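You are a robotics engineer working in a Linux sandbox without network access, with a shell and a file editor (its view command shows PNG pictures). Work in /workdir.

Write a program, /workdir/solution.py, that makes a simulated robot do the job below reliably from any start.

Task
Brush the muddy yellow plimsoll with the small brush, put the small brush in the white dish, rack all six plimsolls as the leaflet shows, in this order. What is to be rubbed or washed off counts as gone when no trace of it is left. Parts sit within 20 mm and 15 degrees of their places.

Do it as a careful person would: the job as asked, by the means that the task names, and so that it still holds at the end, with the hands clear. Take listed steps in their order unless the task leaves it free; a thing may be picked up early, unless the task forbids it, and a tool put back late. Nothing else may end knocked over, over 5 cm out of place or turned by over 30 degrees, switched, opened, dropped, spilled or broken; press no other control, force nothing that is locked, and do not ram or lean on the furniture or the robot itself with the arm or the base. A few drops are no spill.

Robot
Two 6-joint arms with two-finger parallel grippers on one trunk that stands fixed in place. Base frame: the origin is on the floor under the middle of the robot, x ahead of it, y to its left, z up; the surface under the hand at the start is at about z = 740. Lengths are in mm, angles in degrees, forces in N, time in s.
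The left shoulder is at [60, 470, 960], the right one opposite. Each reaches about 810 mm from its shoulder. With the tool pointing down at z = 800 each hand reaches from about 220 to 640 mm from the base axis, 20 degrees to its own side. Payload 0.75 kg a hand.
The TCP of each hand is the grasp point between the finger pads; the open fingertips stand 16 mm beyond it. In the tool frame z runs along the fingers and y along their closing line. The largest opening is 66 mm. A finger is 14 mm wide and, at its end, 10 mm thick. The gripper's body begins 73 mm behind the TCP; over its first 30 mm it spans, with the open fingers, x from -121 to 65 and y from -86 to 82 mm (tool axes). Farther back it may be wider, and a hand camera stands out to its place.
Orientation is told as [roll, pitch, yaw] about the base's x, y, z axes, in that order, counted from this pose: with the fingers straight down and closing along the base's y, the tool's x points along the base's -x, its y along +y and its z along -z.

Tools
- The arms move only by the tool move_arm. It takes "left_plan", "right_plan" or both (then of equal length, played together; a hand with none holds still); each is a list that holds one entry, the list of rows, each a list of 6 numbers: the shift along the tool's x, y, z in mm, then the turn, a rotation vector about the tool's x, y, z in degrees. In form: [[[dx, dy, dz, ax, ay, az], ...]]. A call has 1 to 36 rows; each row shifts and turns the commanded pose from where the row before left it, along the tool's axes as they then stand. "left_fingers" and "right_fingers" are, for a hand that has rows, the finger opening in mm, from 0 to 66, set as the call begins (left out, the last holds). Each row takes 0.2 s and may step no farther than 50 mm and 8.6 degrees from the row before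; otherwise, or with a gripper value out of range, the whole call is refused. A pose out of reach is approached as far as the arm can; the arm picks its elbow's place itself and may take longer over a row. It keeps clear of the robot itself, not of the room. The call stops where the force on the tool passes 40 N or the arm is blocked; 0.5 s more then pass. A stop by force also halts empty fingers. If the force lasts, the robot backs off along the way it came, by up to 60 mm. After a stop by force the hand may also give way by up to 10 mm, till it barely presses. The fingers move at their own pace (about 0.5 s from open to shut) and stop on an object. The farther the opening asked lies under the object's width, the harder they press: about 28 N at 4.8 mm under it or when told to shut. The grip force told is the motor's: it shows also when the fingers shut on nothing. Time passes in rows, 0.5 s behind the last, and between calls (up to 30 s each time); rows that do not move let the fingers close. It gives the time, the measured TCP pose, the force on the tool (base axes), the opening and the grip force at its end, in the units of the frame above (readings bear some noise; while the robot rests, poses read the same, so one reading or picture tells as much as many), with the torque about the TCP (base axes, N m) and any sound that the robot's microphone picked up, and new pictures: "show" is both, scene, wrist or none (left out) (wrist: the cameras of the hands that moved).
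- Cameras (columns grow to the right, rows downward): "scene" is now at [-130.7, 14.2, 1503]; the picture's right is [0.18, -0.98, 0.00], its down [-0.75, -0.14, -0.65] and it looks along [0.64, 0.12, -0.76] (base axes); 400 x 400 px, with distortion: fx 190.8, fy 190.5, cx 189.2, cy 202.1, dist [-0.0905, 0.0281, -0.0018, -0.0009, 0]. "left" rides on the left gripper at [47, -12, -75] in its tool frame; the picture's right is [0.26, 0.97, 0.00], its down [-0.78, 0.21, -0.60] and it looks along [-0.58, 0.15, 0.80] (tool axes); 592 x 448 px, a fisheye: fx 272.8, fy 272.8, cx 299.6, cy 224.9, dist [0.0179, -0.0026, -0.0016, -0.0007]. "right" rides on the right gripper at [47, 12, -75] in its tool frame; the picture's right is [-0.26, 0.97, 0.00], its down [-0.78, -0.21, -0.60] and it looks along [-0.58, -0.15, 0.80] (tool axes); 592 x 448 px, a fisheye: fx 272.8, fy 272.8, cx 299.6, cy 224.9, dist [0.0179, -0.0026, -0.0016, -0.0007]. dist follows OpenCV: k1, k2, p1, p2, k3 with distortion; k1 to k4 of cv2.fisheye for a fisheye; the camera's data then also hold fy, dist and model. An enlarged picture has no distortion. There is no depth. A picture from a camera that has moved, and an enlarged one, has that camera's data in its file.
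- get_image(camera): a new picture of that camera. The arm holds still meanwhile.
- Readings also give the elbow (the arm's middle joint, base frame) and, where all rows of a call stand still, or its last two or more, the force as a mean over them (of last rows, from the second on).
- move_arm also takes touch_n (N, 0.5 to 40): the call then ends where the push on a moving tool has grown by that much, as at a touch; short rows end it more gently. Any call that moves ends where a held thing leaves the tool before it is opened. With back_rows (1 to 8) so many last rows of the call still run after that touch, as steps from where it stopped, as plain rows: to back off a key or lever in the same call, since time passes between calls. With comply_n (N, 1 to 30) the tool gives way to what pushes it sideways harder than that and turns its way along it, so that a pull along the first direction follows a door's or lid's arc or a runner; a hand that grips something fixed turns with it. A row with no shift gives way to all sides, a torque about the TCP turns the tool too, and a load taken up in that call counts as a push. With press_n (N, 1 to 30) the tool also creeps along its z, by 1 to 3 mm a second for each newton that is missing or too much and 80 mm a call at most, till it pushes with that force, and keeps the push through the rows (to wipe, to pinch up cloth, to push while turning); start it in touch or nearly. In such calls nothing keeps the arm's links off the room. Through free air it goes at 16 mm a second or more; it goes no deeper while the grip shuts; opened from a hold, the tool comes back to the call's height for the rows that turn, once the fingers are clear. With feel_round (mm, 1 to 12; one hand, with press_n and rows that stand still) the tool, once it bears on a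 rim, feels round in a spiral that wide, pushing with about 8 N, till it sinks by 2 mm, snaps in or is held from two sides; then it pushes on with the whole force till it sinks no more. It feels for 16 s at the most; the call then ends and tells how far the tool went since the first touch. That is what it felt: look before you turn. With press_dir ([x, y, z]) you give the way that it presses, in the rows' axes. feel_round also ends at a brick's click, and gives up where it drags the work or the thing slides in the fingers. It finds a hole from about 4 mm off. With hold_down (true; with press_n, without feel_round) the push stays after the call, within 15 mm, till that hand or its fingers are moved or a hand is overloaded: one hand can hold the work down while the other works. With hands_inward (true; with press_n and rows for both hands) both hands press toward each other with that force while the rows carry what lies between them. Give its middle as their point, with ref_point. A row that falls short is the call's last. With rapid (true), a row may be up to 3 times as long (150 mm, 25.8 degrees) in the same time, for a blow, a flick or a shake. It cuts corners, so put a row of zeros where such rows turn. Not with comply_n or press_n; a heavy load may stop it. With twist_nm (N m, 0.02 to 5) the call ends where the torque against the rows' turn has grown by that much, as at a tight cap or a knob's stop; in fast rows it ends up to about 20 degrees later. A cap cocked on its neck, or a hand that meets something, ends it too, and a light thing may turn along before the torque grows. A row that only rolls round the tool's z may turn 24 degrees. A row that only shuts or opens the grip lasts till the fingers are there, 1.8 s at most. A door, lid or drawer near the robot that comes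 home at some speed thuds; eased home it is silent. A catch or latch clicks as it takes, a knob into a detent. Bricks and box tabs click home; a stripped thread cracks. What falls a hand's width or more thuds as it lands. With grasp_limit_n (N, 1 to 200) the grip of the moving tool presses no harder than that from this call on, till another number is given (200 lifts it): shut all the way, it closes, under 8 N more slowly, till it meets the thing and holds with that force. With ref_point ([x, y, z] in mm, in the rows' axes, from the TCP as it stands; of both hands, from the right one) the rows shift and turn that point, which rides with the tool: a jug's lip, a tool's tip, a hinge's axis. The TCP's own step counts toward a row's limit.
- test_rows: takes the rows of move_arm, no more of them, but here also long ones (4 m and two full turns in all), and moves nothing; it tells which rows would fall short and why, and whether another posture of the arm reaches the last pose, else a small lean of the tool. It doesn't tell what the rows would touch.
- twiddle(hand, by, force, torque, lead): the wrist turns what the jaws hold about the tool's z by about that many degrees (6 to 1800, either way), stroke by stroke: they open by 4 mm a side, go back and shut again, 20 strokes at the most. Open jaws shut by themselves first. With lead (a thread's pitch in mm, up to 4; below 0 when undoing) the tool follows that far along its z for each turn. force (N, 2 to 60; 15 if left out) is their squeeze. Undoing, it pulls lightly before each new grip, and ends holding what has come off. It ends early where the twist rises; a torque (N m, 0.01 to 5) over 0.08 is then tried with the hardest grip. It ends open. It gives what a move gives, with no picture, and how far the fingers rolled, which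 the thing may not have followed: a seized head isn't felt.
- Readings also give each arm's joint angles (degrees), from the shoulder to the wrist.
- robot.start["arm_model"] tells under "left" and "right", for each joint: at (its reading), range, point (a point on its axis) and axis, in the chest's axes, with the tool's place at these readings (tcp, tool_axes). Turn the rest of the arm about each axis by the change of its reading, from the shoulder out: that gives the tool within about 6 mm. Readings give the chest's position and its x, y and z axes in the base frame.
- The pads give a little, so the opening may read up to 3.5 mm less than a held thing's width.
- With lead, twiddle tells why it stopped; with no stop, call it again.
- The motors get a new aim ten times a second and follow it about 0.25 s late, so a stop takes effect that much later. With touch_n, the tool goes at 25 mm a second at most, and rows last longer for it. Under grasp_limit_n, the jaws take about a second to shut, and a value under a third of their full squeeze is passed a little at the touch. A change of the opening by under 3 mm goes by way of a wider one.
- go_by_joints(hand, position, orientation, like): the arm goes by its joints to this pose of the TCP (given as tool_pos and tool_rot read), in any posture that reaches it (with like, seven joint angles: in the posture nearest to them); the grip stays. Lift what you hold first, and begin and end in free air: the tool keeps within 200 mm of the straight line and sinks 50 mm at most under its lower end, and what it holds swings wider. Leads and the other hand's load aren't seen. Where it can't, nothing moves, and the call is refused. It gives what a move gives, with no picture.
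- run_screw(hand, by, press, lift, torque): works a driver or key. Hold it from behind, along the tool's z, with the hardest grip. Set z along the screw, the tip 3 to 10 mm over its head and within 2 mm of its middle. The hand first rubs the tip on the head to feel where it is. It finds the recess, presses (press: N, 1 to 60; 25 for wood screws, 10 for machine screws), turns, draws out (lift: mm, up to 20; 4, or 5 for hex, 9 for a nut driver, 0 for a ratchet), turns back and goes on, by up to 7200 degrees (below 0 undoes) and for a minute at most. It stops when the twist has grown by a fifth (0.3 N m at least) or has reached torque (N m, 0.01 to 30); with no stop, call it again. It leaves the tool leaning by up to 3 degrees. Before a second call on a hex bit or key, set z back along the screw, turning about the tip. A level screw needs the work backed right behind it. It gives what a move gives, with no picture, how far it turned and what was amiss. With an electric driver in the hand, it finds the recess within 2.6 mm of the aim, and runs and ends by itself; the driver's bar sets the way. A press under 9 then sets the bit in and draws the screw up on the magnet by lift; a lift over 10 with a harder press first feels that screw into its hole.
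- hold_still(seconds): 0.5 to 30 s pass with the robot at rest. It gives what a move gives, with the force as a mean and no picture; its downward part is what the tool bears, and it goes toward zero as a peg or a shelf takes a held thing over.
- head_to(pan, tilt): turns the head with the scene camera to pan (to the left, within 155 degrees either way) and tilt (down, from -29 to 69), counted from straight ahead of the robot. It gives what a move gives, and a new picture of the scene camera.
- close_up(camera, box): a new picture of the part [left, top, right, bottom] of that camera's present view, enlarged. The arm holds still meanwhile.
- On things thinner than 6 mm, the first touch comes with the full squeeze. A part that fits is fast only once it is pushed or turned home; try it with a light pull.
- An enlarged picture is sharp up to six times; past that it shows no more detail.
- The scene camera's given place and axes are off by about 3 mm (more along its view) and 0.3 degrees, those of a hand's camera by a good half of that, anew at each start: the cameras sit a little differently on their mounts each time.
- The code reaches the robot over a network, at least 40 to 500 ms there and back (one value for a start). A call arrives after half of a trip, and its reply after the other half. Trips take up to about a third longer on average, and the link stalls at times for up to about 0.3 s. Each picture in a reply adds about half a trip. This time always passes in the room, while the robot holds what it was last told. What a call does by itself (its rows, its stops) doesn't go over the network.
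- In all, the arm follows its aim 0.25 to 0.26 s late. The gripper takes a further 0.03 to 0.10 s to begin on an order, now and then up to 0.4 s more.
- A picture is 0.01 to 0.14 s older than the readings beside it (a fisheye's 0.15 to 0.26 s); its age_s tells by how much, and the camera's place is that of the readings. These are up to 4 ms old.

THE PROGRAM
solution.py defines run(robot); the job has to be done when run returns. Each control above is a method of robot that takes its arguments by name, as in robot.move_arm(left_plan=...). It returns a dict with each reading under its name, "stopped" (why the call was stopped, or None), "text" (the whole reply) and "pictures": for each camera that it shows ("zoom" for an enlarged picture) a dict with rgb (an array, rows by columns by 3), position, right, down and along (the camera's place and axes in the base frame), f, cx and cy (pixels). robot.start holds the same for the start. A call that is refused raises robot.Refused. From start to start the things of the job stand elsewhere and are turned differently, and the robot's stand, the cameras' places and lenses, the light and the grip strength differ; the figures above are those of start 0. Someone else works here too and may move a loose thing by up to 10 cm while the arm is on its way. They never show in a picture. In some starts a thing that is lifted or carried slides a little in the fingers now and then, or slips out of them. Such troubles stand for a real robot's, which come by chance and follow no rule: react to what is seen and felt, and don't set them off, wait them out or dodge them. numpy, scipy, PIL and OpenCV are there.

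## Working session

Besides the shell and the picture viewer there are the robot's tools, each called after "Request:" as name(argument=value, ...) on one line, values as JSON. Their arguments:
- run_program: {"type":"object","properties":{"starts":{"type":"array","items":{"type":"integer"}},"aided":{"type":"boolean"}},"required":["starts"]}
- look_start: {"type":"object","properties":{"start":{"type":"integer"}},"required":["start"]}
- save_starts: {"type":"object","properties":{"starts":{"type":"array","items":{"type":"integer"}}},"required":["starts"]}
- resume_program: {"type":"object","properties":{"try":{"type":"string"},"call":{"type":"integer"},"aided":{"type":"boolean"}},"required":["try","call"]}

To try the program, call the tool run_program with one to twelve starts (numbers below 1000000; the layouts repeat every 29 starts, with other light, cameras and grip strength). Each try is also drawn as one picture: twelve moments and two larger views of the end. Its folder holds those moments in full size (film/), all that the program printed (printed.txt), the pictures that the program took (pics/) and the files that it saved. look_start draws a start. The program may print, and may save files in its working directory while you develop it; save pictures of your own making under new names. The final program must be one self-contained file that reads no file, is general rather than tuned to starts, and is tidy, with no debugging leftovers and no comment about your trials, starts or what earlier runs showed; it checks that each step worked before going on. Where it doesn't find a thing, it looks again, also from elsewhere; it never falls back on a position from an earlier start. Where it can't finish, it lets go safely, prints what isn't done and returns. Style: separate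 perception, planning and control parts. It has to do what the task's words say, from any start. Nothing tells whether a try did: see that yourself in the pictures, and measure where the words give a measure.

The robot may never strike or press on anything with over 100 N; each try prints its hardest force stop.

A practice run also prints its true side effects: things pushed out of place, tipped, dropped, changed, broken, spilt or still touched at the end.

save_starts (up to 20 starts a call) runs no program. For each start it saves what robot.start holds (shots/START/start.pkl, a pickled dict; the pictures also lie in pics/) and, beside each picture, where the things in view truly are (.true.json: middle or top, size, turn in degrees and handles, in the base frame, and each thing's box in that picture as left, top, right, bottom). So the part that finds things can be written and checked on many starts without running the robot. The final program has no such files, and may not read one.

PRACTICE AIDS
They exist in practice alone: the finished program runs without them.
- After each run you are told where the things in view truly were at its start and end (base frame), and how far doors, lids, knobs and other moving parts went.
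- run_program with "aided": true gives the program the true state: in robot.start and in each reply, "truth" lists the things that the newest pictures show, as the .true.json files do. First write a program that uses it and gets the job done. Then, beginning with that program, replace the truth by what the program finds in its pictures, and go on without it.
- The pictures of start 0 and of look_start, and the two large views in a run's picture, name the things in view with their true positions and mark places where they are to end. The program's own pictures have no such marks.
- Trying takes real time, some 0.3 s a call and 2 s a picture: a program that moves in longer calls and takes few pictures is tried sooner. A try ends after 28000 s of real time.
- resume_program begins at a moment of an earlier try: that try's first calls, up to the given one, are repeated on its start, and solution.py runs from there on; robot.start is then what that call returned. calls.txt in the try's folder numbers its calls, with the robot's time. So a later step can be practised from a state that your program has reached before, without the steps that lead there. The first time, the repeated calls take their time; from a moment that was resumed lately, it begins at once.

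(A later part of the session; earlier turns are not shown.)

```bash
cd /workdir; cat src/p4b_pushing.py src/p6_job.py
```

```text
# =============================================================================
# Planning: pushing a thing to where the fingers have room to take it
# =============================================================================

class Chart:
    """Distances to the obstacles on a lattice round a spot on the table, to try many positions at once."""

    CELL, SPAN, MARGIN, LEVELS, FAR, ARM = 2.0, 66, 110, 130, 14.0, 590.0

    def __init__(self, frame, parts):
        """The rack is fixed and takes no harm from a graze, so it counts as a little thinner."""
        self.frame = frame
        across = np.arange(-self.SPAN - self.MARGIN, self.SPAN + self.MARGIN + 1, dtype=np.float32) * self.CELL
        axes = across, across, np.arange(self.LEVELS, dtype=np.float32) * self.CELL
        field = np.full([len(axis) for axis in axes], self.FAR, np.float32)
        for pose, solid in parts:
            corners = carry(inverse(frame) @ pose, solid.corners)
            cut = tuple(slice(*np.searchsorted(axis, (low - self.FAR, high + self.FAR)))
                        for axis, low, high in zip(axes, corners.min(0), corners.max(0)))
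            x, y, z = np.ix_(*(axis[part] for axis, part in zip(axes, cut)))
            faces = (solid.faces @ inverse(pose) @ frame + (0, 0, 0, 2 * (solid in RACK.solids))).astype(np.float32)
            field[cut] = np.minimum(field[cut], reduce(np.maximum, (a * x + b * y + d + c * z for a, b, c, d in faces)))
        self.field = np.ascontiguousarray(np.moveaxis(field.clip(-self.FAR) * 4, 2, 0).round(), np.int8)
        self.from_above = np.minimum.accumulate(self.field[::-1])[::-1]
        self.stations = np.stack(np.meshgrid(*[across[self.MARGIN:-self.MARGIN]] * 2, [0], indexing="ij"), -1)[:, :, 0]

    def room(self, points, field, every=1):
        """The clearance of the points, when shifted to each station, or to every few."""
        x, y, z = np.round(points / self.CELL).astype(int).T
        inside = (np.maximum(abs(x), abs(y)) <= self.MARGIN) & (z < self.LEVELS)
        windows = sliding_window_view(field, self.stations.shape[:2], axis=(1, 2))[..., ::every, ::every]
        return windows[z[inside].clip(0), x[inside] + self.MARGIN, y[inside] + self.MARGIN].min(0) / np.float32(4)

    def spare_reach(self, tool, every=1):
        """By how much the nearer arm is long enough for a tool pose, when shifted to each station."""
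        wrist = carry(raised(tool, HOVER / 2), (0, 0, -WRIST_TO_TCP))
        shoulders = carry(inverse(self.frame), [SHOULDER[hand][:3, 3] for hand in HANDS]) - wrist
        x, y = self.stations[::every, :1, X], self.stations[:1, ::every, Y]
        return self.ARM - np.sqrt(np.minimum(*((x - a) ** 2 + (y - b) ** 2 + c ** 2 for a, b, c in shoulders)))

    def cells(self, at):
        return tuple(np.clip(np.round(part / self.CELL).astype(int) + self.SPAN, 0, 2 * self.SPAN)
                     for part in (at.real, at.imag))


@dataclass
class Push:
    """The tool comes down at `start` and goes straight to `end`; the thing should then be at `outcome`."""
    hand: str
    opening: float
    start: np.ndarray
    end: np.ndarray
    outcome: np.ndarray
    hopeful: bool = True    # whether the pushes that are to follow it end where the thing can be taken


class PushPlanner:
    """Tries thousands of straight fingertip pushes in a model of sliding, a few pushes ahead.

    A state is the thing's x, y and turn (radians) in the chart's frame; points of the plane are complex.
    """

    TURNS, STEP, STEPS, TOUCH_Z, FRICTION = 48, 3.0, 28, 30.0, 0.15
    WAYS = np.array([1, 1j, -1, -1j])
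    ERRORS = np.array([0, 4j, -4j])     # of the fingers' place, to either side of their way
    LOST = 500.0

    def __init__(self, planner, name):
        world = planner.world
        self.planner, self.name, self.shape = planner, name, world.things[name].shape
        self.random = np.random.default_rng(len(planner.setbacks))
        frame = flat(*world.pose(name)[:2, 3], TABLE_Z, yaw_of(world.pose("rack")))
        self.chart = Chart(frame, planner.solids([name]))
        self.state = np.array([0, 0, np.radians(yaw_of(inverse(frame) @ world.pose(name)))])
        self.sides = compass(24) @ (1, 1j)
        self.bounds = (self.shape.skin[:, :2] @ compass(24).T).max(0)
        self.gyration = 0.75 * self.bounds.max()
        self.map_attitudes()
        self.map_access()
        self.map_prospects(world.ground)

    @staticmethod
    def outline(points, count=12):
        """So many points evenly round some points of the plane; far away if there are none."""
        if not len(points):
            return np.full(count, 1e4 + 0j)
        ring = points[np.argmax(points @ compass(16).T, 0)[np.r_[:16, 0]]] @ (1, 1j)
        along = np.r_[0, np.cumsum(abs(np.diff(ring)))]
        return np.interp(np.arange(count) * along[-1] / count, along, ring)

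    def map_attitudes(self):
        """Ways to hold the hand: where each can be, and the outlines of its fingers at the thing's height.

        Coming down, a finger's flank may glance off an edge, but its end would land on it and needs more room.
        """
        self.attitudes, tips, rooms = [], [], []
        leans = [(a, b) for a, b in grid(*[range(-45, 46, 15)] * 2) if a * b == 0 or abs(a) <= 30 and -30 <= b < 0]
        for lean, yaw, opening, low in itertools.product(leans, (0, 90, 180, 270), (0, 20, 57), (7, 19)):
            tool = turn(Y, lean[1]) @ turn(X, lean[0]) @ turn(Z, yaw) @ POINTING_DOWN
            tool = raised(tool, low - carry(tool, finger_points(opening))[:, Z].min())
            points, ends = carry(tool, hand_points(opening)), hand_points(opening)[:, Z] > 8
            fingers = np.split(carry(tool, finger_points(opening)), 2)
            grazes = any(abs(finger[:, Z].min() - self.TOUCH_Z) < 6 for finger in fingers)
            within = self.chart.spare_reach(tool) > 0
            if within.any() and not grazes and carry(tool, BODY_SKIN)[:, Z].min() > 52:
                self.attitudes.append((tool, opening, np.hypot(*lean) / 15))
                above, landing, beside = (self.chart.room(points, self.chart.from_above),
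                                          self.chart.room(points[ends], self.chart.from_above) - 2.5,
                                          self.chart.room(points, self.chart.field))
                rooms.append(np.where(within, [np.minimum(above, landing), beside], 0))
                tips.append([self.outline(finger[finger[:, Z] < self.TOUCH_Z, :2]) for finger in fingers])
        self.tips, (self.room_above, self.room_beside) = np.array(tips), np.moveaxis(rooms, 1, 0)

    def map_access(self):
        """For each of the four ways: the stations that a fingertip can push that way."""
        self.access = np.zeros((4, *self.room_above.shape[1:]), bool)
        for tips, room in zip(self.tips, self.room_above):
            for k, way in enumerate(self.WAYS):
                runs = ndimage.minimum_filter1d(room, 7, axis=k % 2) > 3.5
                for tip in tips[(0, 1), (tips / way).real.argmax(1)] / self.chart.CELL:
                    self.access[k] |= ndimage.shift(runs, (tip.real, tip.imag), order=0)
        self.access = ndimage.maximum_filter(self.access, (1, 5, 5))

    def pushable(self, point, way):
        """The stations, one in three, at which a point beside them can be pushed about that way."""
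        access = self.access[(self.WAYS / way).real > 0.64].any(0)
        return ndimage.shift(access, np.divide((-point.real, -point.imag), self.chart.CELL), order=0)[::3, ::3]

    def moves(self, stride=15.0):
        """For short pushes at points all round the thing: the state that each state leads to, and the cost."""
        length, width = self.bounds[[0, 6]]
        states = np.indices((self.TURNS, *self.access[0, ::3, ::3].shape))
        spins = np.exp(2j * np.pi * np.arange(self.TURNS) / self.TURNS)
        contacts = [(part * length - way * width, way) for part in (-0.75, -0.35, 0, 0.35, 0.75) for way in (1j, -1j)]
        for point, way in contacts + [(-length, 1), (length, -1)]:
            turning = (point.conjugate() * way).imag / self.gyration ** 2
            amount = stride / (1 + (turning * self.gyration) ** 2) ** 0.5
            slid = spins * way * amount / (3 * self.chart.CELL)
            steps = np.round([0 * slid.real + turning * amount * self.TURNS / (2 * np.pi), slid.real, slid.imag])
            able = [self.pushable(spin * (point + way * stride / 2), spin * way) for spin in spins]
            yield (np.ravel_multi_index(states + steps[..., None, None].astype(int), states.shape[1:],
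                                        ("wrap", "clip", "clip")), np.where(able, 1, 10) * stride)

    def map_prospects(self, ground):
        """For each state: the thing's clearance, and how far it would have to slide to be taken with ease."""
        chart, points = self.chart, hand_points(self.shape.width + PLAY)
        on_table = ground.distance(carry(chart.frame, chart.stations)) < 15
        on_table[[0, -1]] = on_table[:, [0, -1]] = False
        grasps, fits, prospects = grasps_of(self.shape, (0, -25, 25)), [], []
        for yaw in np.arange(self.TURNS) * 360 / self.TURNS:
            fits.append(np.where(on_table, chart.room(carry(turn(Z, yaw), self.shape.skin), chart.field), -chart.FAR))
            prospect = self.LOST
            for cost, grasp in grasps:
                tool = turn(Z, yaw) @ grasp
                room, spare = chart.room(carry(tool, points), chart.from_above, 3), chart.spare_reach(tool, 3)
                effort = 3 * (cost + chart.FAR - room) + np.maximum(30 - spare, 0) / 3
                prospect = np.minimum(prospect, np.where((spare > 0) & (room > 4), effort, self.LOST))
            prospects.append(prospect)
        self.fits = np.array(fits)
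        free = ndimage.maximum_filter(self.fits, (1, 3, 3))[:, ::3, ::3] > -1
        prospect = np.where(free, prospects, self.LOST)
        for after, cost in list(self.moves()) * 12:
            prospect = np.where(free, np.minimum(prospect, prospect.flat[after] + cost), self.LOST)
        self.prospect = ndimage.gaussian_filter(np.minimum(prospect, ndimage.minimum_filter(prospect, 5) + 30), 0.8,
                                                mode="wrap")

    def look_up(self, at, angle):
        """The clearance and the prospect of states."""
        turns, cells = angle * self.TURNS / (2 * np.pi), self.chart.cells(at)
        return (self.fits[(np.round(turns).astype(int) % self.TURNS, *cells)],
                ndimage.map_coordinates(self.prospect, [turns, *np.divide(cells, 3)], order=1, mode="grid-wrap"))

    def nearest(self, tips):
        """Of each row of points in the thing's frame, the one nearest to it: point, distance, outward normal."""
        heights = (tips[..., None] * self.sides.conj()).real - self.bounds
        first = (*np.indices(tips.shape[:-1]), heights.max(-1).argmin(-1))
        return tips[first], heights[first].max(-1), self.sides[heights[first].argmax(-1)]

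    def some(self, room, count):
        """Indices of so many at random; rather those with little room, which are the rarer."""
        return np.argsort(self.random.random(len(room)) * room ** 2)[:count]

    def sample(self, state, count=3000):
        """Pushes that begin just clear of the thing: attitude, start, direction, and the gap at the start."""
        cells, stations = self.chart.cells, self.chart.stations @ (1, 1j, 0)
        apart = self.nearest((stations[..., None] - state[X] - 1j * state[Y]) / np.exp(1j * state[2]))[1]
        attitude, x, y = np.nonzero((self.room_above > 2) & (apart < 60))
        keep = self.some(self.room_above[attitude, x, y], 60 * count)
        attitude, start = attitude[keep], stations[x[keep], y[keep]]
        tips = self.tips[attitude].reshape(len(start), -1) + start[:, None]
        clear = apart[cells(tips)].min(-1)
        keep, ways = np.flatnonzero((clear > 2.5) & (clear < 11))[:3 * count], compass(16) @ (1, 1j)
        attitude, start, tips, clear = attitude[keep], start[keep], tips[keep], clear[keep]
        room = self.room_beside[(attitude[:, None], *cells(start[:, None] + 14 * ways))]
        closing = apart[cells(tips[:, None] + 8 * ways[:, None])].min(-1) < clear[:, None] - 4
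        k, way = np.nonzero((room > 2) & closing)
        keep = self.some(room[k, way], count)
        return attitude[k[keep]], start[k[keep]], ways[way[keep]], clear[k[keep]]

    def yielding(self, tips, way):
        """How a thing shifts and turns, in its own frame, to get out of the way of a finger."""
        point, clear, outward = self.nearest(tips)
        lever, inward = 1j * point, -outward
        force = (way - lever * (way * lever.conj()).real / (self.gyration ** 2 + abs(lever) ** 2)) / inward
        force = inward * (1 + 1j * np.clip(force.imag / np.maximum(force.real, 1e-3), -self.FRICTION, self.FRICTION))
        spin = (force * lever.conj()).real / self.gyration ** 2
        amount = np.maximum(-clear, 0) / np.maximum(((force + lever * spin) / inward).real, 0.4)
        return force * amount, spin * amount

    def outcomes(self, state):
        """Rows of: cost, prospect, the state reached, attitude, and the hand's first and last x and y.

        Each push is also tried with the fingers a little off, and its prospect is the mean of those tries.
        """
        attitude, start, way, clear = self.sample(state)
        origin, shape = state[X] + 1j * state[Y], (len(start), len(self.ERRORS))
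        at, angle = np.full(shape, origin), np.full(shape, state[2])
        fits, prospect = self.look_up(at, angle)
        room = self.room_above[(attitude, *self.chart.cells(start))]
        risk = np.array([cost for _, _, cost in self.attitudes])[attitude] + 1.5 * np.maximum(5.5 - clear, 0)
        least, rows = min(fits.min(initial=2) - 1, 0.5), []
        for length in self.STEP * np.arange(1, self.STEPS + 1):
            hand = start + way * length
            for finger in (0, 1):
                spin, off = np.exp(1j * angle), hand[:, None] + way[:, None] * self.ERRORS - at
                moved, turned = self.yielding((self.tips[attitude, finger, None] + off[..., None]) / spin[..., None],
                                              way[:, None] / spin)
                at, angle = at + moved * spin, angle + turned
            room = np.minimum(room, self.room_beside[(attitude, *self.chart.cells(hand))])
            fits, ahead = self.look_up(at, angle)
            prospect = np.where(fits > least, ahead, prospect)
            swing = abs(angle[:, 0] - state[2]) * self.gyration
            cost = 4 + risk + 2.5 * np.maximum(7 - room, 0) + length / 12 + swing / 6
            alive = (room > 2) & (fits[:, 0] > least) & (np.maximum(abs(hand.real), abs(hand.imag)) < 130)
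            rows.append(np.c_[cost, prospect.mean(1), at.real[:, 0], at.imag[:, 0], angle[:, 0], attitude, start.real,
                              start.imag, hand.real, hand.imag][alive & (abs(at[:, 0] - origin) + swing > 10)])
            attitude, start, way, at, angle, room, risk, prospect = (
                values[alive] for values in (attitude, start, way, at, angle, room, risk, prospect))
        return np.vstack(rows)

    def push_for(self, row):
        """The Push that a row of outcomes stands for, or None if no arm can make it."""
        frame, (tool, opening, _) = self.chart.frame, self.attitudes[int(row[5])]
        start, end = frame @ shift(*row[6:8]) @ tool, frame @ shift(*row[8:10]) @ tool
        strain, hand = min((self.planner.strain(hand, start) + self.planner.strain(hand, end), hand) for hand in HANDS)
        outcome = frame @ flat(*row[2:4], 0, np.degrees(row[4]))
        return Push(hand, opening, start, end, outcome) if np.isfinite(strain) else None

    def verify(self, push, prospect):
        """A prospect, made worse if the arms can't in fact take the thing after that push."""
        planner, name, doubt = self.planner, self.name, 24
        if prospect < doubt:
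            cost = planner.holding(name, planner.options(name), [push.outcome], planner.obstacles([name])).min()
            return np.clip(4 * cost, prospect, doubt)
        return prospect

    def plan(self, depth=3, breadth=6):
        """The first push of the most promising series."""
        beam, best = [(0.0, self.state, None)], (np.inf, None)
        for _ in range(depth):
            ahead = []
            for spent, state, first in beam:
                rows, kept = self.outcomes(state), []
                for row in rows[np.argsort(rows[:, 0] / 3 + rows[:, 1])][:4000]:
                    differs = all(np.linalg.norm((row[2:5] - k) * (1, 1, self.gyration)) > 14 for k in kept)
                    push = self.push_for(row) if differs and len(kept) < breadth else None
                    if push:
                        kept.append(row[2:5])
                        ahead.append((spent + row[0], row[2:5], first or push, self.verify(push, row[1])))
            ahead.sort(key=lambda node: node[0] / 3 + node[3])
            if ahead and ahead[0][0] / 3 + ahead[0][3] < best[0]:
                best = ahead[0][0] / 3 + ahead[0][3], replace(ahead[0][2], hopeful=ahead[0][3] < 40)
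            if not ahead or ahead[0][3] < 12:
                break
            beam = [node[:3] for node in ahead[:breadth]]
        return best[1]

# =============================================================================
# The job
# =============================================================================

GOALS = {"brush": [Place("dish", flat(0, 0, DISH_FLOOR, yaw)) for yaw in (0, 180)],
         **{name: [Place("rack", RACK.place_of(shoe))] for name, shoe in PLIMSOLLS.items()}}


class Job:
    def __init__(self, robot):
        self.robot, self.world = robot, World()
        self.planner = Planner(self.world)
        self.motion = Motion(robot, self.world, self.planner)
        self.lookout = Lookout(robot, self.world, self.planner, self.motion)
        self.handling = Handling(self.world, self.planner, self.motion, self.lookout)
        self.calibrated, self.muddy, self.brushing = set(), None, Brushing()

    def steps(self):
        return ([("find everything", self.take_stock), ("brush the muddy plimsoll", self.brush_shoe),
                 ("put the brush in the dish", partial(self.put_away, "brush"))]
                + [(f"rack the {colour} plimsolls", partial(self.rack_pair, colour)) for colour in COLOURS]
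                + [("see that all is in its place", self.look_over)])

    def persist(self, step, tries=8):
        """Do a step; after trouble, take stock and go on with it from how things then are."""
        for attempt in range(tries):
            try:
                if attempt:
                    self.recover()
                step()
                return True
            except (Trouble, self.robot.Refused) as trouble:
                print("trouble:", trouble)
        return False

    def recover(self):
        for hand in HANDS:
            self.planner.setbacks.append((hand, self.world.tool(hand)))
            self.handling.withdraw(hand)
        self.take_stock()

    def take_stock(self):
        """Know where everything is, and stand up what has tipped over."""
        for _ in range(4):
            self.find_all()
            tipped = [name for name, thing in self.world.things.items()
                      if isinstance(thing.shape, Tipped) and not self.in_place(name)]
            if not tipped:
                return
            self.stand_up(tipped[0])
        raise Trouble(f"the {tipped[0]} does not stay upright")

    def find_all(self):
        """Find the things that aren't known, and the arms' errors."""
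        for hand in HANDS:
            if not self.world.held_by(hand):
                self.motion.arms[hand].opening = FULLY_OPEN
            self.motion.park(hand)
        self.lookout.survey()
        if "rack" in self.lookout.missing():
            raise Trouble("the rack was not found")
        for hand in sorted(set(HANDS) - self.calibrated):
            self.motion.park(other(hand))
            self.lookout.calibrate(hand)
            self.calibrated.add(hand)
        if set(self.lookout.missing()) - {"leaflet"}:
            self.empty_hands()
            self.lookout.roam(HANDS)
        if self.world.ground is None:
            self.world.note_ground()

    def empty_hands(self):
        for hand in HANDS:
            self.handling.set_aside(hand)

    def make_room(self, name):
        """Push a thing, if need be, to where the fingers get round it; shoes that hinder that go first."""
        for _ in range(12):
            if self.planner.taking(name, self.planner.options(name)).min() < 5:
                return
            push = PushPlanner(self.planner, name).plan()
            clearing = None if push and push.hopeful else self.planner.clearing_leg(name)
            if clearing:
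                shoe, leg = clearing
                self.take(shoe, leg)
                self.handling.place(leg.hand, shoe, leg.place)
            elif push:
                self.motion.park(other(push.hand))
                self.handling.push(name, push)
            else:
                return

    def take(self, name, leg):
        """Get a thing into the hand that is to carry it along a leg."""
        if leg.hand is None:
            raise Trouble(f"no way was found to move the {name}")
        self.motion.park(other(leg.hand))
        if not self.world.held_by(leg.hand):
            self.handling.pick(leg.hand, name, leg.grasp)

    def stand_up(self, name):
        self.empty_hands()
        self.make_room(name)
        if isinstance(self.world.things[name].shape, Tipped):
            leg = self.planner.righting_leg(name)
            self.take(name, leg)
            self.handling.roll_up(leg.hand, name, leg.place)

    def fetch(self, name, goals):
        """Get a thing into a hand that can bring it to one of the goals; returns that last leg."""
        for _ in range(4):
            self.make_room(name)
            if isinstance(self.world.things[name].shape, Tipped):
                raise Trouble(f"the {name} lies on its side")
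            leg = self.planner.next_leg(name, goals())
            self.take(name, leg)
            if leg.final:
                return leg
            self.handling.place(leg.hand, name, leg.place)
        raise Trouble(f"the {name} gets no nearer to its place")

    def move(self, name, goals):
        leg = self.fetch(name, lambda: goals)
        self.handling.place(leg.hand, name, leg.place)

    def fetch_brush(self):
        """Get the brush into a hand that can brush with it, moving the shoe first if that is easier."""
        places = partial(self.planner.brushing_places, self.muddy)
        if self.world.things["brush"].hand:
            leg = self.planner.straight_leg("brush", self.planner.options("brush")[:1], 0, places(), HARDLY)
            if leg.hand:
                return leg
        self.empty_hands()
        self.make_room("brush")
        stop = self.planner.brushing_stop(self.muddy)
        if stop:
            self.move(self.muddy, [stop])
        return self.fetch("brush", places)

    def brush_shoe(self):
        """Brush the toe a few strokes at a time, and look at it after each touch."""
        brushing = self.brushing
        if self.muddy is None:
            yellow = [name for name, shoe in PLIMSOLLS.items() if shoe.colour == "yellow"]
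            self.muddy = max(yellow, key=self.lookout.mud_from_head)
        while not brushing.done():
            if brushing.touches > 24:
                raise Trouble("mud still shows on the plimsoll")
            leg = self.fetch_brush()
            if brushing.mud is None:
                self.motion.travel(leg.hand, raised(self.handling.tool_for("brush", leg.place), HOVER))
                brushing.mud = self.lookout.mud(leg.hand, self.muddy)
            before = self.world.pose(self.muddy)
            self.handling.scrub(leg.hand, leg.place, brushing.depth)
            brushing.note(self.lookout.mud(leg.hand, self.muddy), toe_shift(before, self.world.pose(self.muddy)))

    def in_place(self, name):
        """Whether the brushing is done and the brush lies within the dish, or a shoe stands in its place."""
        world, thing = self.world, self.world.things[name]
        if thing.hand:
            return False
        if name == "brush":
            outline = carry(inverse(world.pose("dish")) @ world.pose(name), thing.shape.skin) * (1, 1, 0)
            return self.brushing.done() and DISH.solids[0].distance(outline + (0, 0, 8)).max() < -3
        far, turned = gap(GOALS[name][0].where(world), world.pose(name))
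        return thing.shape is SHAPES[name] and far < 12 and turned < 10

    def put_away(self, name):
        if not self.in_place(name):
            self.move(name, GOALS[name])
        if not self.in_place(name):
            raise Trouble(f"the {name} has not stayed in its place")

    def rack_pair(self, colour):
        """Rack the two shoes of a colour: first one that is held, else the one nearer to its place."""
        def way(name):
            far = gap(GOALS[name][0].where(self.world), self.world.pose(name))[0]
            return 0 if self.world.things[name].hand else far

        for name in sorted((name for name, shoe in PLIMSOLLS.items() if shoe.colour == colour), key=way):
            self.put_away(name)

    def look_over(self):
        """With the hands clear, see that everything is in its place, and put back what isn't."""
        for _ in range(3):
            self.take_stock()
            astray = sorted((name for name in GOALS if not self.in_place(name)),
                            key=lambda name: not self.world.things[name].hand)
            if not astray:
                return
            for name in astray:
                self.put_away(name)
        raise Trouble("things do not stay in their places")

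    def give_up(self):
        """Set down whatever is held, and take the hands out of the way."""
        for hand in HANDS:
            self.persist(partial(self.handling.set_aside, hand), 2)
            self.persist(partial(self.motion.park, hand), 2)


def run(robot):
    job = Job(robot)
    steps = job.steps()
    for done, (title, step) in enumerate(steps):
        if not job.persist(step):
            job.give_up()
            print("Not done:", "; ".join(title for title, _ in steps[done:]))
            return
    print("The job is done.")
```

```bash
cd /workdir; cat src/p5_control.py
```

```text
# =============================================================================
# Control: the arms
# =============================================================================

BRISK, CAREFUL, SCRUBBING, CREEPING = 35.0, 14.0, 10.0, 5.0      # mm a row
MOST_ROWS, STILL = 36, [0.0] * 6
SUNK = 10.0     # how far a thing that has slid is taken to hang below its first hold


def between(a, b):
    """Joint angles in small steps from a, exclusive, to b."""
    return np.linspace(a, b, int(abs(b - a).max() / 0.5) + 2)[1:]


class Arm:
    """Turns joint paths into rows, leading each joint by the lag that its friction causes."""

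    def __init__(self, hand):
        self.hand, self.opening, self.opening_sent = hand, FULLY_OPEN, None
        self.learnt = np.zeros((2, 6))

    def lag(self, joints):
        """Command less reading when running forwards and backwards; the shoulder's grows with the reach."""
        reach = np.hypot(*(tool_at(self.hand, joints) - SHOULDER[self.hand])[:2, 3]) / 500
        return self.learnt + [[0.1, 0.35 - 0.7 * reach, 0.15, 0.2, 0.2, 0.2],
                              [-0.1, -0.25 - 1.55 * reach, -0.7, -0.2, -0.25, -0.2]]

    def rest_at(self, stance, stopped):
        """Take the command to be where the arm stands; after a stop that is only roughly so."""
        self.aim, self.aimed, self.run, self.stopped = stance.tool, stance.joints, np.zeros(6), stopped

    def rows(self, stance, path, pace):
        """Rows along the waypoints, of at most `pace` mm each and slowing down at the end."""
        aims, lead, self.run = [self.aimed], self.aimed - stance.joints, np.zeros(6)
        way = np.zeros(6)
        for a, b in zip([stance.joints] + path, path):
            self.run = np.where(self.run * (b - a) < 0, 0, self.run) + b - a
            way = np.where(abs(self.run) > 0.15, np.sign(self.run), way)
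            aims += list(between(a, b) + np.select([way > 0, way < 0], self.lag(b), lead))
        fine = [self.aim] + [tool_at(self.hand, joints) for a, b in zip(aims, aims[1:]) for joints in between(a, b)]
        steps = np.array([gap(a, b) for a, b in zip(fine, fine[1:])])
        done = np.r_[0, np.cumsum(np.maximum(steps[:, 0] / pace, steps[:, 1] / min(7.5, pace / 3)))]
        sizes = np.r_[0.5, np.ones(max(0, int(done[-1]))), 0.5, 0.2]
        rows = []
        for place in np.interp(np.cumsum(sizes) / sizes.sum() * done[-1], done, np.arange(len(fine))):
            k = min(int(place), len(fine) - 2)
            aim = blend(fine[k], fine[k + 1], place - k)
            rows.append(step_between(self.aim, aim).tolist())
            self.aim = aim
        self.aimed = aims[-1]
        return rows

    def learn(self, stance):
        """Joints that have just run some way show their lag in that direction."""
        surplus = self.aimed - stance.joints - self.lag(stance.joints)
        self.learnt = np.clip(self.learnt + np.array([self.run > 0.8, self.run < -0.8]) * surplus / 2, -0.7, 0.7)


class Motion:
    """Moves the hands and keeps the world's record of how they stand."""

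    def __init__(self, robot, world, planner):
        self.robot, self.world, self.planner = robot, world, planner
        self.arms = {hand: Arm(hand) for hand in HANDS}
        self.note(robot.start)
        for hand in HANDS:
            self.take_over(hand)

    def note(self, reply):
        self.reading, self.world.stances = reply, {hand: Stance(reply, hand) for hand in HANDS}

    def take_over(self, hand):
        """Send an arm to where it stands, which makes its commanded pose known."""
        position, orientation, joints = (list(self.reading[f"{hand}_{key}"])
                                         for key in ("tool_pos", "tool_rot", "joint angles"))
        self.arms[hand].rest_at(self.world.stances[hand], stopped=False)
        self.note(self.robot.go_by_joints(hand=hand, position=position, orientation=orientation, like=joints))

    def send(self, hand, rows, **options):
        arm = self.arms[hand]
        for first in range(0, len(rows), MOST_ROWS):
            orders = {f"{hand}_plan": [rows[first:first + MOST_ROWS]]}
            if arm.opening != arm.opening_sent:
                orders[f"{hand}_fingers"] = arm.opening_sent = float(arm.opening)
            reply = self.robot.move_arm(**orders, **options)
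            self.note(reply)
            if reply["stopped"] or "out of reach" in reply["text"]:
                arm.rest_at(self.world.stances[hand], stopped=True)
                raise Trouble(f"the {hand} arm stopped: {reply['stopped'] or 'out of reach'}")
        return reply

    def follow(self, hand, path, pace, free=True):
        """Go along joint waypoints; only moves through free air tell the joints' lag."""
        arm = self.arms[hand]
        self.send(hand, arm.rows(self.world.stances[hand], path, pace) + [STILL] * 2)
        if free and not arm.stopped:
            arm.learn(self.world.stances[hand])

    def travel(self, hand, tool):
        self.follow(hand, self.planner.route(hand, tool, self.arms[hand].opening), BRISK)

    def slide(self, hand, tool, pace=CAREFUL, free=True):
        self.follow(hand, self.planner.line(hand, [tool]), pace, free)

    def settle(self, hand, tool, pace=CAREFUL):
        """Go straight to a pose, and correct once if the hand is not there."""
        for _ in range(2):
            self.slide(hand, tool, pace)
            miss = gap(self.world.tool(hand), tool)[0]
            if miss > 12:
                raise Trouble(f"the {hand} hand is held up {miss:.0f} mm short of its aim")
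            if miss < 3.5:
                return

    def fingers(self, hand, opening):
        self.arms[hand].opening = opening
        self.send(hand, [STILL] * 4)
        return self.world.stances[hand].opening

    def rise(self, hand, but=()):
        """Draw the hand and its load up, sliding out first from under whatever is above them."""
        aside = self.planner.way_up(hand, but)
        if aside is None and self.world.held_by(hand):
            raise Trouble(f"the {self.world.held_by(hand)} can't be lifted from where it is")
        if aside is not None and max(gap(aside, self.world.tool(hand))) > 1:
            self.slide(hand, raised(aside, 1), CREEPING, free=False)
        self.slide(hand, raised(self.world.tool(hand), HOVER))

    def park(self, hand):
        pose = self.planner.out_of_the_way(hand)
        if gap(self.world.tool(hand), pose)[0] > 40:
            self.travel(hand, pose)


# =============================================================================
# Control: the cameras
# =============================================================================

WORK_AREA = grid((170, 760), (-520, 720), [TABLE_Z])


class Lookout:
    """Takes pictures and keeps the world up to date with them."""

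    def __init__(self, robot, world, planner, motion):
        self.robot, self.world, self.planner, self.motion = robot, world, planner, motion
        self.head = View("scene", robot.start["pictures"]["scene"], world.stances)
        for hand in HANDS:
            camera = View(hand, robot.start["pictures"][hand], world.stances).pose
            world.mounts[hand] = inverse(pose_read(robot.start, hand)) @ camera

    def from_hand(self, hand):
        return self.world.view(hand, self.motion.send(hand, [STILL], show="wrist")["pictures"][hand])

    def zoom(self, whole, points, least):
        """An enlarged square of a camera's picture around the points, at least so many pixels wide."""
        pixels = whole.pixels(carry(inverse(self.world.camera(whole)), points))
        size = np.array(whole.rgb.shape[1::-1])
        side = min(max(least, np.ptp(pixels, axis=0).max()), size.min())
        corner = np.clip((pixels.min(0) + pixels.max(0) - side) / 2, 0, size - side)
        reply = self.robot.close_up(camera=whole.camera, box=[int(v) for v in (*corner, *(corner + side))])
        return self.world.view(whole.camera, reply["pictures"]["zoom"])

    def close_view(self, point, taken):
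        """The sharpest picture of a place from the head; one already taken, if it is well inside that."""
        for view in taken:
            pixel = view.pixels(carry(inverse(self.world.camera(view)), point))
            if abs(pixel / view.rgb.shape[1::-1] - 0.5).max() < 0.24:
                return view
        taken.append(self.zoom(self.head, [point], 66))
        return taken[-1]

    def missing(self):
        return [name for name in SHAPES if name not in self.world.things]

    def find_from_head(self, name, overview, taken):
        world, tried = self.world, []
        if name in ("rack", "leaflet"):
            return world.search(overview, name, 0.5)
        for shape, level in world.rests(name):
            for guess in world.guesses(overview, name, shape, level):
                view = self.close_view(guess[:3, 3], taken)
                if view not in tried and world.search(view, name, 0.76):
                    return True
                tried.append(view)
        return False

    def survey(self):
        """From the head: forget what is gone from its place, and seek all that isn't known."""
        world, taken = self.world, []
        for name in [name for name, thing in world.things.items() if thing.shape not in (RACK, LEAFLET)]:
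            if not world.things[name].hand:
                world.loosen(name, World.NUDGED)
                if world.observe(self.close_view(world.pose(name)[:3, 3], taken)).lacks(name):
                    world.forget(name)
        if self.missing():
            overview, seen = self.zoom(self.head, WORK_AREA, 100), len(taken)
            for name in self.missing():
                self.find_from_head(name, overview, taken)
            for view in taken[seen:]:
                world.observe(view)

    def seek_in(self, view):
        """Seek all that is missing in a hand's picture."""
        for name in self.missing():
            if name != "leaflet":
                self.world.search(view, name, 0.76)
        return not set(self.missing()) - {"leaflet"}

    def roam(self, hands):
        """Seek what is missing with the hands' cameras: where it last was, then along the rack."""
        world = self.world
        spots = [world.last_seen[name] for name in self.missing() if name in world.last_seen]
        spots += list(carry(world.pose("rack"), grid((0, -170), (-220, 220, 0, -400, 400), [0])))
        for spot in spots:
            hand = min(hands, key=lambda hand: np.linalg.norm(SHOULDER[hand][:3, 3] - spot))
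            self.motion.park(other(hand))
            for tool in self.planner.lookouts(hand, spot):
                self.motion.travel(hand, tool)
                view = self.from_hand(hand)
                world.observe(view)
                if self.seek_in(view):
                    return
        raise Trouble("not found: the " + " and the ".join(self.missing()))

    def calibrate(self, hand):
        """Learn an arm's errors, by looking from three sides at the shoes nearest to it."""
        spots = sorted((self.world.pose(name)[:3, 3] for name in PLIMSOLLS if name in self.world.things),
                       key=lambda spot: np.linalg.norm(spot - SHOULDER[hand][:3, 3]))
        known = 0
        for tool in self.planner.lookouts(hand, np.mean(spots[:3] or [self.world.pose("rack")[:3, 3]], axis=0)):
            self.motion.travel(hand, tool)
            view = self.from_hand(hand)
            known += bool(self.world.observe(view) if known else self.world.calibrate(view))
        if known < 2:
            raise Trouble(f"the {hand} camera's pictures don't match the head's")

    def check(self, hand, name, needed=True):
        """Look with the hand: a thing, and those near the hand, have to be where they are thought to be."""
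        world, view = self.world, self.from_hand(hand)
        fit = world.follow(view, name)
        if world.things[name].hand and fit.share(name) < 0.4:
            world.things[name].loose = True
            raise Trouble(f"the {name} can't be made out in the {hand} hand")
        gone = [key for key, thing in world.things.items() if thing.shape not in (RACK, LEAFLET) and not thing.hand
                and (not fit.shows(key) if key == name and needed else
                     fit.lacks(key) and np.linalg.norm((world.pose(key) - world.tool(hand))[:2, 3]) < 150)]
        if gone:
            for key in gone:
                world.forget(key)
            self.seek_in(view)
            raise Trouble("not where it was: the " + " and the ".join(gone))
        return view

    def mud_from_head(self, name):
        """How much mud the head's camera sees on a shoe's toe, with the hands out of the way."""
        for hand in HANDS:
            self.motion.park(hand)
        view = self.close_view(self.world.pose(name)[:3, 3], [])
        if not self.world.follow(view, name).shows(name):
            raise Trouble(f"the {name} is not where it was")
        return self.world.mud(view, name)

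    def mud(self, hand, name):
        """Find where a shoe has got to, and how much mud there is on its toe: with a hand's camera if it can."""
        world = self.world
        for _ in range(2):
            expected, viewpoint = world.pose(name), self.planner.viewpoint(hand, name)
            if viewpoint is None:
                break
            self.motion.travel(hand, viewpoint)
            whole = self.check(hand, name)
            close = self.zoom(whole, carry(world.pose(name), grid((5, 90), (-40, 40), [27])), 75)
            if world.observe(close).shows(name) and toe_shift(expected, world.pose(name)) < 10:
                return world.mud(close, name)
        return self.mud_from_head(name)


# =============================================================================
# Control: pushing, taking, brushing and leaving
# =============================================================================

class Handling:
    def __init__(self, world, planner, motion, lookout):
        self.world, self.planner, self.motion, self.lookout = world, planner, motion, lookout
        self.grips, self.widths = {}, {}    # per hand, as the fingers shut

    def push(self, name, push):
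        """Come down beside a thing, push it, and see where it has got to."""
        world, motion, hand, before = self.world, self.motion, push.hand, self.world.pose(name)
        motion.arms[hand].opening = push.opening
        motion.travel(hand, raised(push.start, HOVER))
        world.loosen(name, World.NUDGED)
        for height, pace in ((56, CAREFUL), (0, CREEPING)):
            self.lookout.check(hand, name, needed=False)
            if max(gap(before, world.pose(name))) > 4:
                return
            motion.settle(hand, raised(push.start, height), pace)
        motion.slide(hand, push.end, CREEPING, free=False)
        world.put(name, world.things[name].shape, push.outcome, World.UNKNOWN)
        motion.slide(hand, blend(push.end, push.start, min(1, 5 / gap(push.end, push.start)[0])), CREEPING, free=False)
        motion.rise(hand, [name])
        world.forget(name)
        motion.fingers(hand, FULLY_OPEN)
        if not self.lookout.seek_in(self.lookout.from_hand(hand)):
            self.lookout.roam([hand])

    def pick(self, hand, name, grasp):
        """Come down on a thing, looking on the way, shut the fingers on it and lift it."""
        world, motion = self.world, self.motion
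        shape, before = world.things[name].shape, world.pose(name)
        motion.arms[hand].opening = shape.width + PLAY
        motion.travel(hand, raised(before @ grasp, HOVER))
        world.loosen(name, World.NUDGED)
        for height in (38, 0):
            self.lookout.check(hand, name)
            if max(gap(before, world.pose(name))) > 8:
                raise Trouble(f"the {name} lies otherwise than was thought")
            motion.settle(hand, raised(world.pose(name) @ grasp, height))
        pose, width = world.pose(name), motion.fingers(hand, 0)
        if abs(width - shape.width) > 9:
            raise Trouble(f"the fingers shut to {width:.0f} mm on the {name}")
        self.grips[hand], self.widths[hand] = inverse(world.tool(hand)) @ pose, width
        world.put(name, shape, self.grips[hand], World.IN_HAND, hand)
        motion.rise(hand)
        self.check_hold(hand, name, 3)

    def check_hold(self, hand, name, play):
        """Look at a held thing; the fingers must not have shut by more than some play since they took it."""
        if self.world.stances[hand].opening < self.widths[hand] - play:
            self.world.things[name].loose = True
            raise Trouble(f"the {name} has slid in the {hand} hand")
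        self.lookout.check(hand, name)

    def tool_for(self, name, place):
        return place.where(self.world) @ inverse(self.world.grip(name))

    def lower(self, hand, name, place, heights):
        """Bring a held thing over a place and down by stages, looking before each."""
        for height in heights:
            self.check_hold(hand, name, 6)
            self.motion.settle(hand, raised(self.tool_for(name, place), height))

    def let_go(self, hand):
        """Open the fingers a little and draw them up."""
        world, name = self.world, self.world.held_by(hand)
        pose = world.pose(name)
        self.motion.fingers(hand, min(FULLY_OPEN, world.stances[hand].opening + 12))
        world.put(name, world.things[name].shape, flat(*pose[:3, 3], yaw_of(pose)), World.LET_GO)
        self.motion.slide(hand, raised(world.tool(hand), HOVER))

    def place(self, hand, name, place):
        self.motion.travel(hand, raised(self.tool_for(name, place), HOVER))
        self.lower(hand, name, place, (30, 7))
        self.motion.slide(hand, raised(self.tool_for(name, place), -1), CREEPING, free=False)
        self.let_go(hand)
        self.lookout.check(hand, name)

    def roll_up(self, hand, name, place):
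        """Set a thing down nearly upright and draw the hand off sideways; the upper finger tips it the rest."""
        world, motion = self.world, self.motion
        motion.travel(hand, raised(self.tool_for(name, place), HOVER))
        motion.settle(hand, self.tool_for(name, place))
        motion.slide(hand, raised(world.tool(hand), -self.planner.headroom(hand)), CREEPING, free=False)
        motion.fingers(hand, world.stances[hand].opening + 8)
        world.forget(name)
        away = shift(*place.where(world)[:3, :3] @ place.sweep[-1]) @ world.tool(hand)
        motion.slide(hand, raised(away, 2), CREEPING, free=False)
        motion.slide(hand, raised(away, HOVER))

    def scrub(self, hand, place, depth):
        """Bear on a place with the bristles and go to and fro; the soft joints turn depth into force."""
        self.motion.travel(hand, raised(self.tool_for("brush", place), 40))
        self.lower(hand, "brush", place, [12])
        tool, along = raised(self.tool_for("brush", place), -depth), place.where(self.world)[:3, X] * STROKE
        self.motion.slide(hand, tool, CREEPING, free=False)
        self.world.loosen(place.base, World.SHOVED)
        strokes = [shift(*along * side) @ tool for side in (1, -1) * 3 + (0,)]
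        self.motion.follow(hand, self.planner.line(hand, strokes), SCRUBBING, free=False)
        self.motion.slide(hand, raised(tool, depth + 40))

    def set_down(self, hand):
        """Lower what the hand holds till it lands, and let go; a thing that has swung levels itself."""
        name = self.world.held_by(hand)
        self.motion.slide(hand, raised(self.world.tool(hand), -self.planner.headroom(hand)), SCRUBBING, free=False)
        self.let_go(hand)
        self.world.forget(name)

    def rescue(self, hand, name):
        """Get a thing that may fall onto the table, by the shortest way and without relying on pictures."""
        world = self.world
        world.things[name] = replace(world.things[name], anchor=self.grips[hand] @ shift(z=-SUNK))
        world.reset(name, World.IN_HAND)
        if world.pose(name)[Z, 3] - self.planner.headroom(hand) > TABLE_Z + 10:
            place = self.planner.place_nearby(name)
            if place:
                self.motion.travel(hand, raised(self.tool_for(name, place), HOVER))
        self.set_down(hand)

    def set_aside(self, hand):
        """Put what the hand holds down in a free place nearby."""
        name = self.world.held_by(hand)
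        place = self.planner.place_nearby(name) if name else None
        if place:
            self.place(hand, name, place)
        elif name:
            self.set_down(hand)

    def withdraw(self, hand):
        """After trouble: see to what the hand has lost or is losing, free the fingers, and get clear."""
        world, motion, name = self.world, self.motion, self.world.held_by(hand)
        if name and world.stances[hand].opening < 15:
            print(f"the {name} has slipped out of the {hand} hand")
            world.forget(name)
        elif name and world.things[name].loose:
            self.rescue(hand, name)
        elif name and self.planner.way_up(hand) is None:
            self.set_down(hand)
        name, opening = world.held_by(hand), world.stances[hand].opening
        if not name and motion.arms[hand].opening < opening - 3:
            motion.fingers(hand, min(FULLY_OPEN, opening + 12))
        if self.planner.obstacles([name]).clearance(world.tool(hand), self.planner.bulk(hand, opening), 40) < 35:
            motion.rise(hand)
        if motion.arms[hand].stopped:
            motion.take_over(hand)
```

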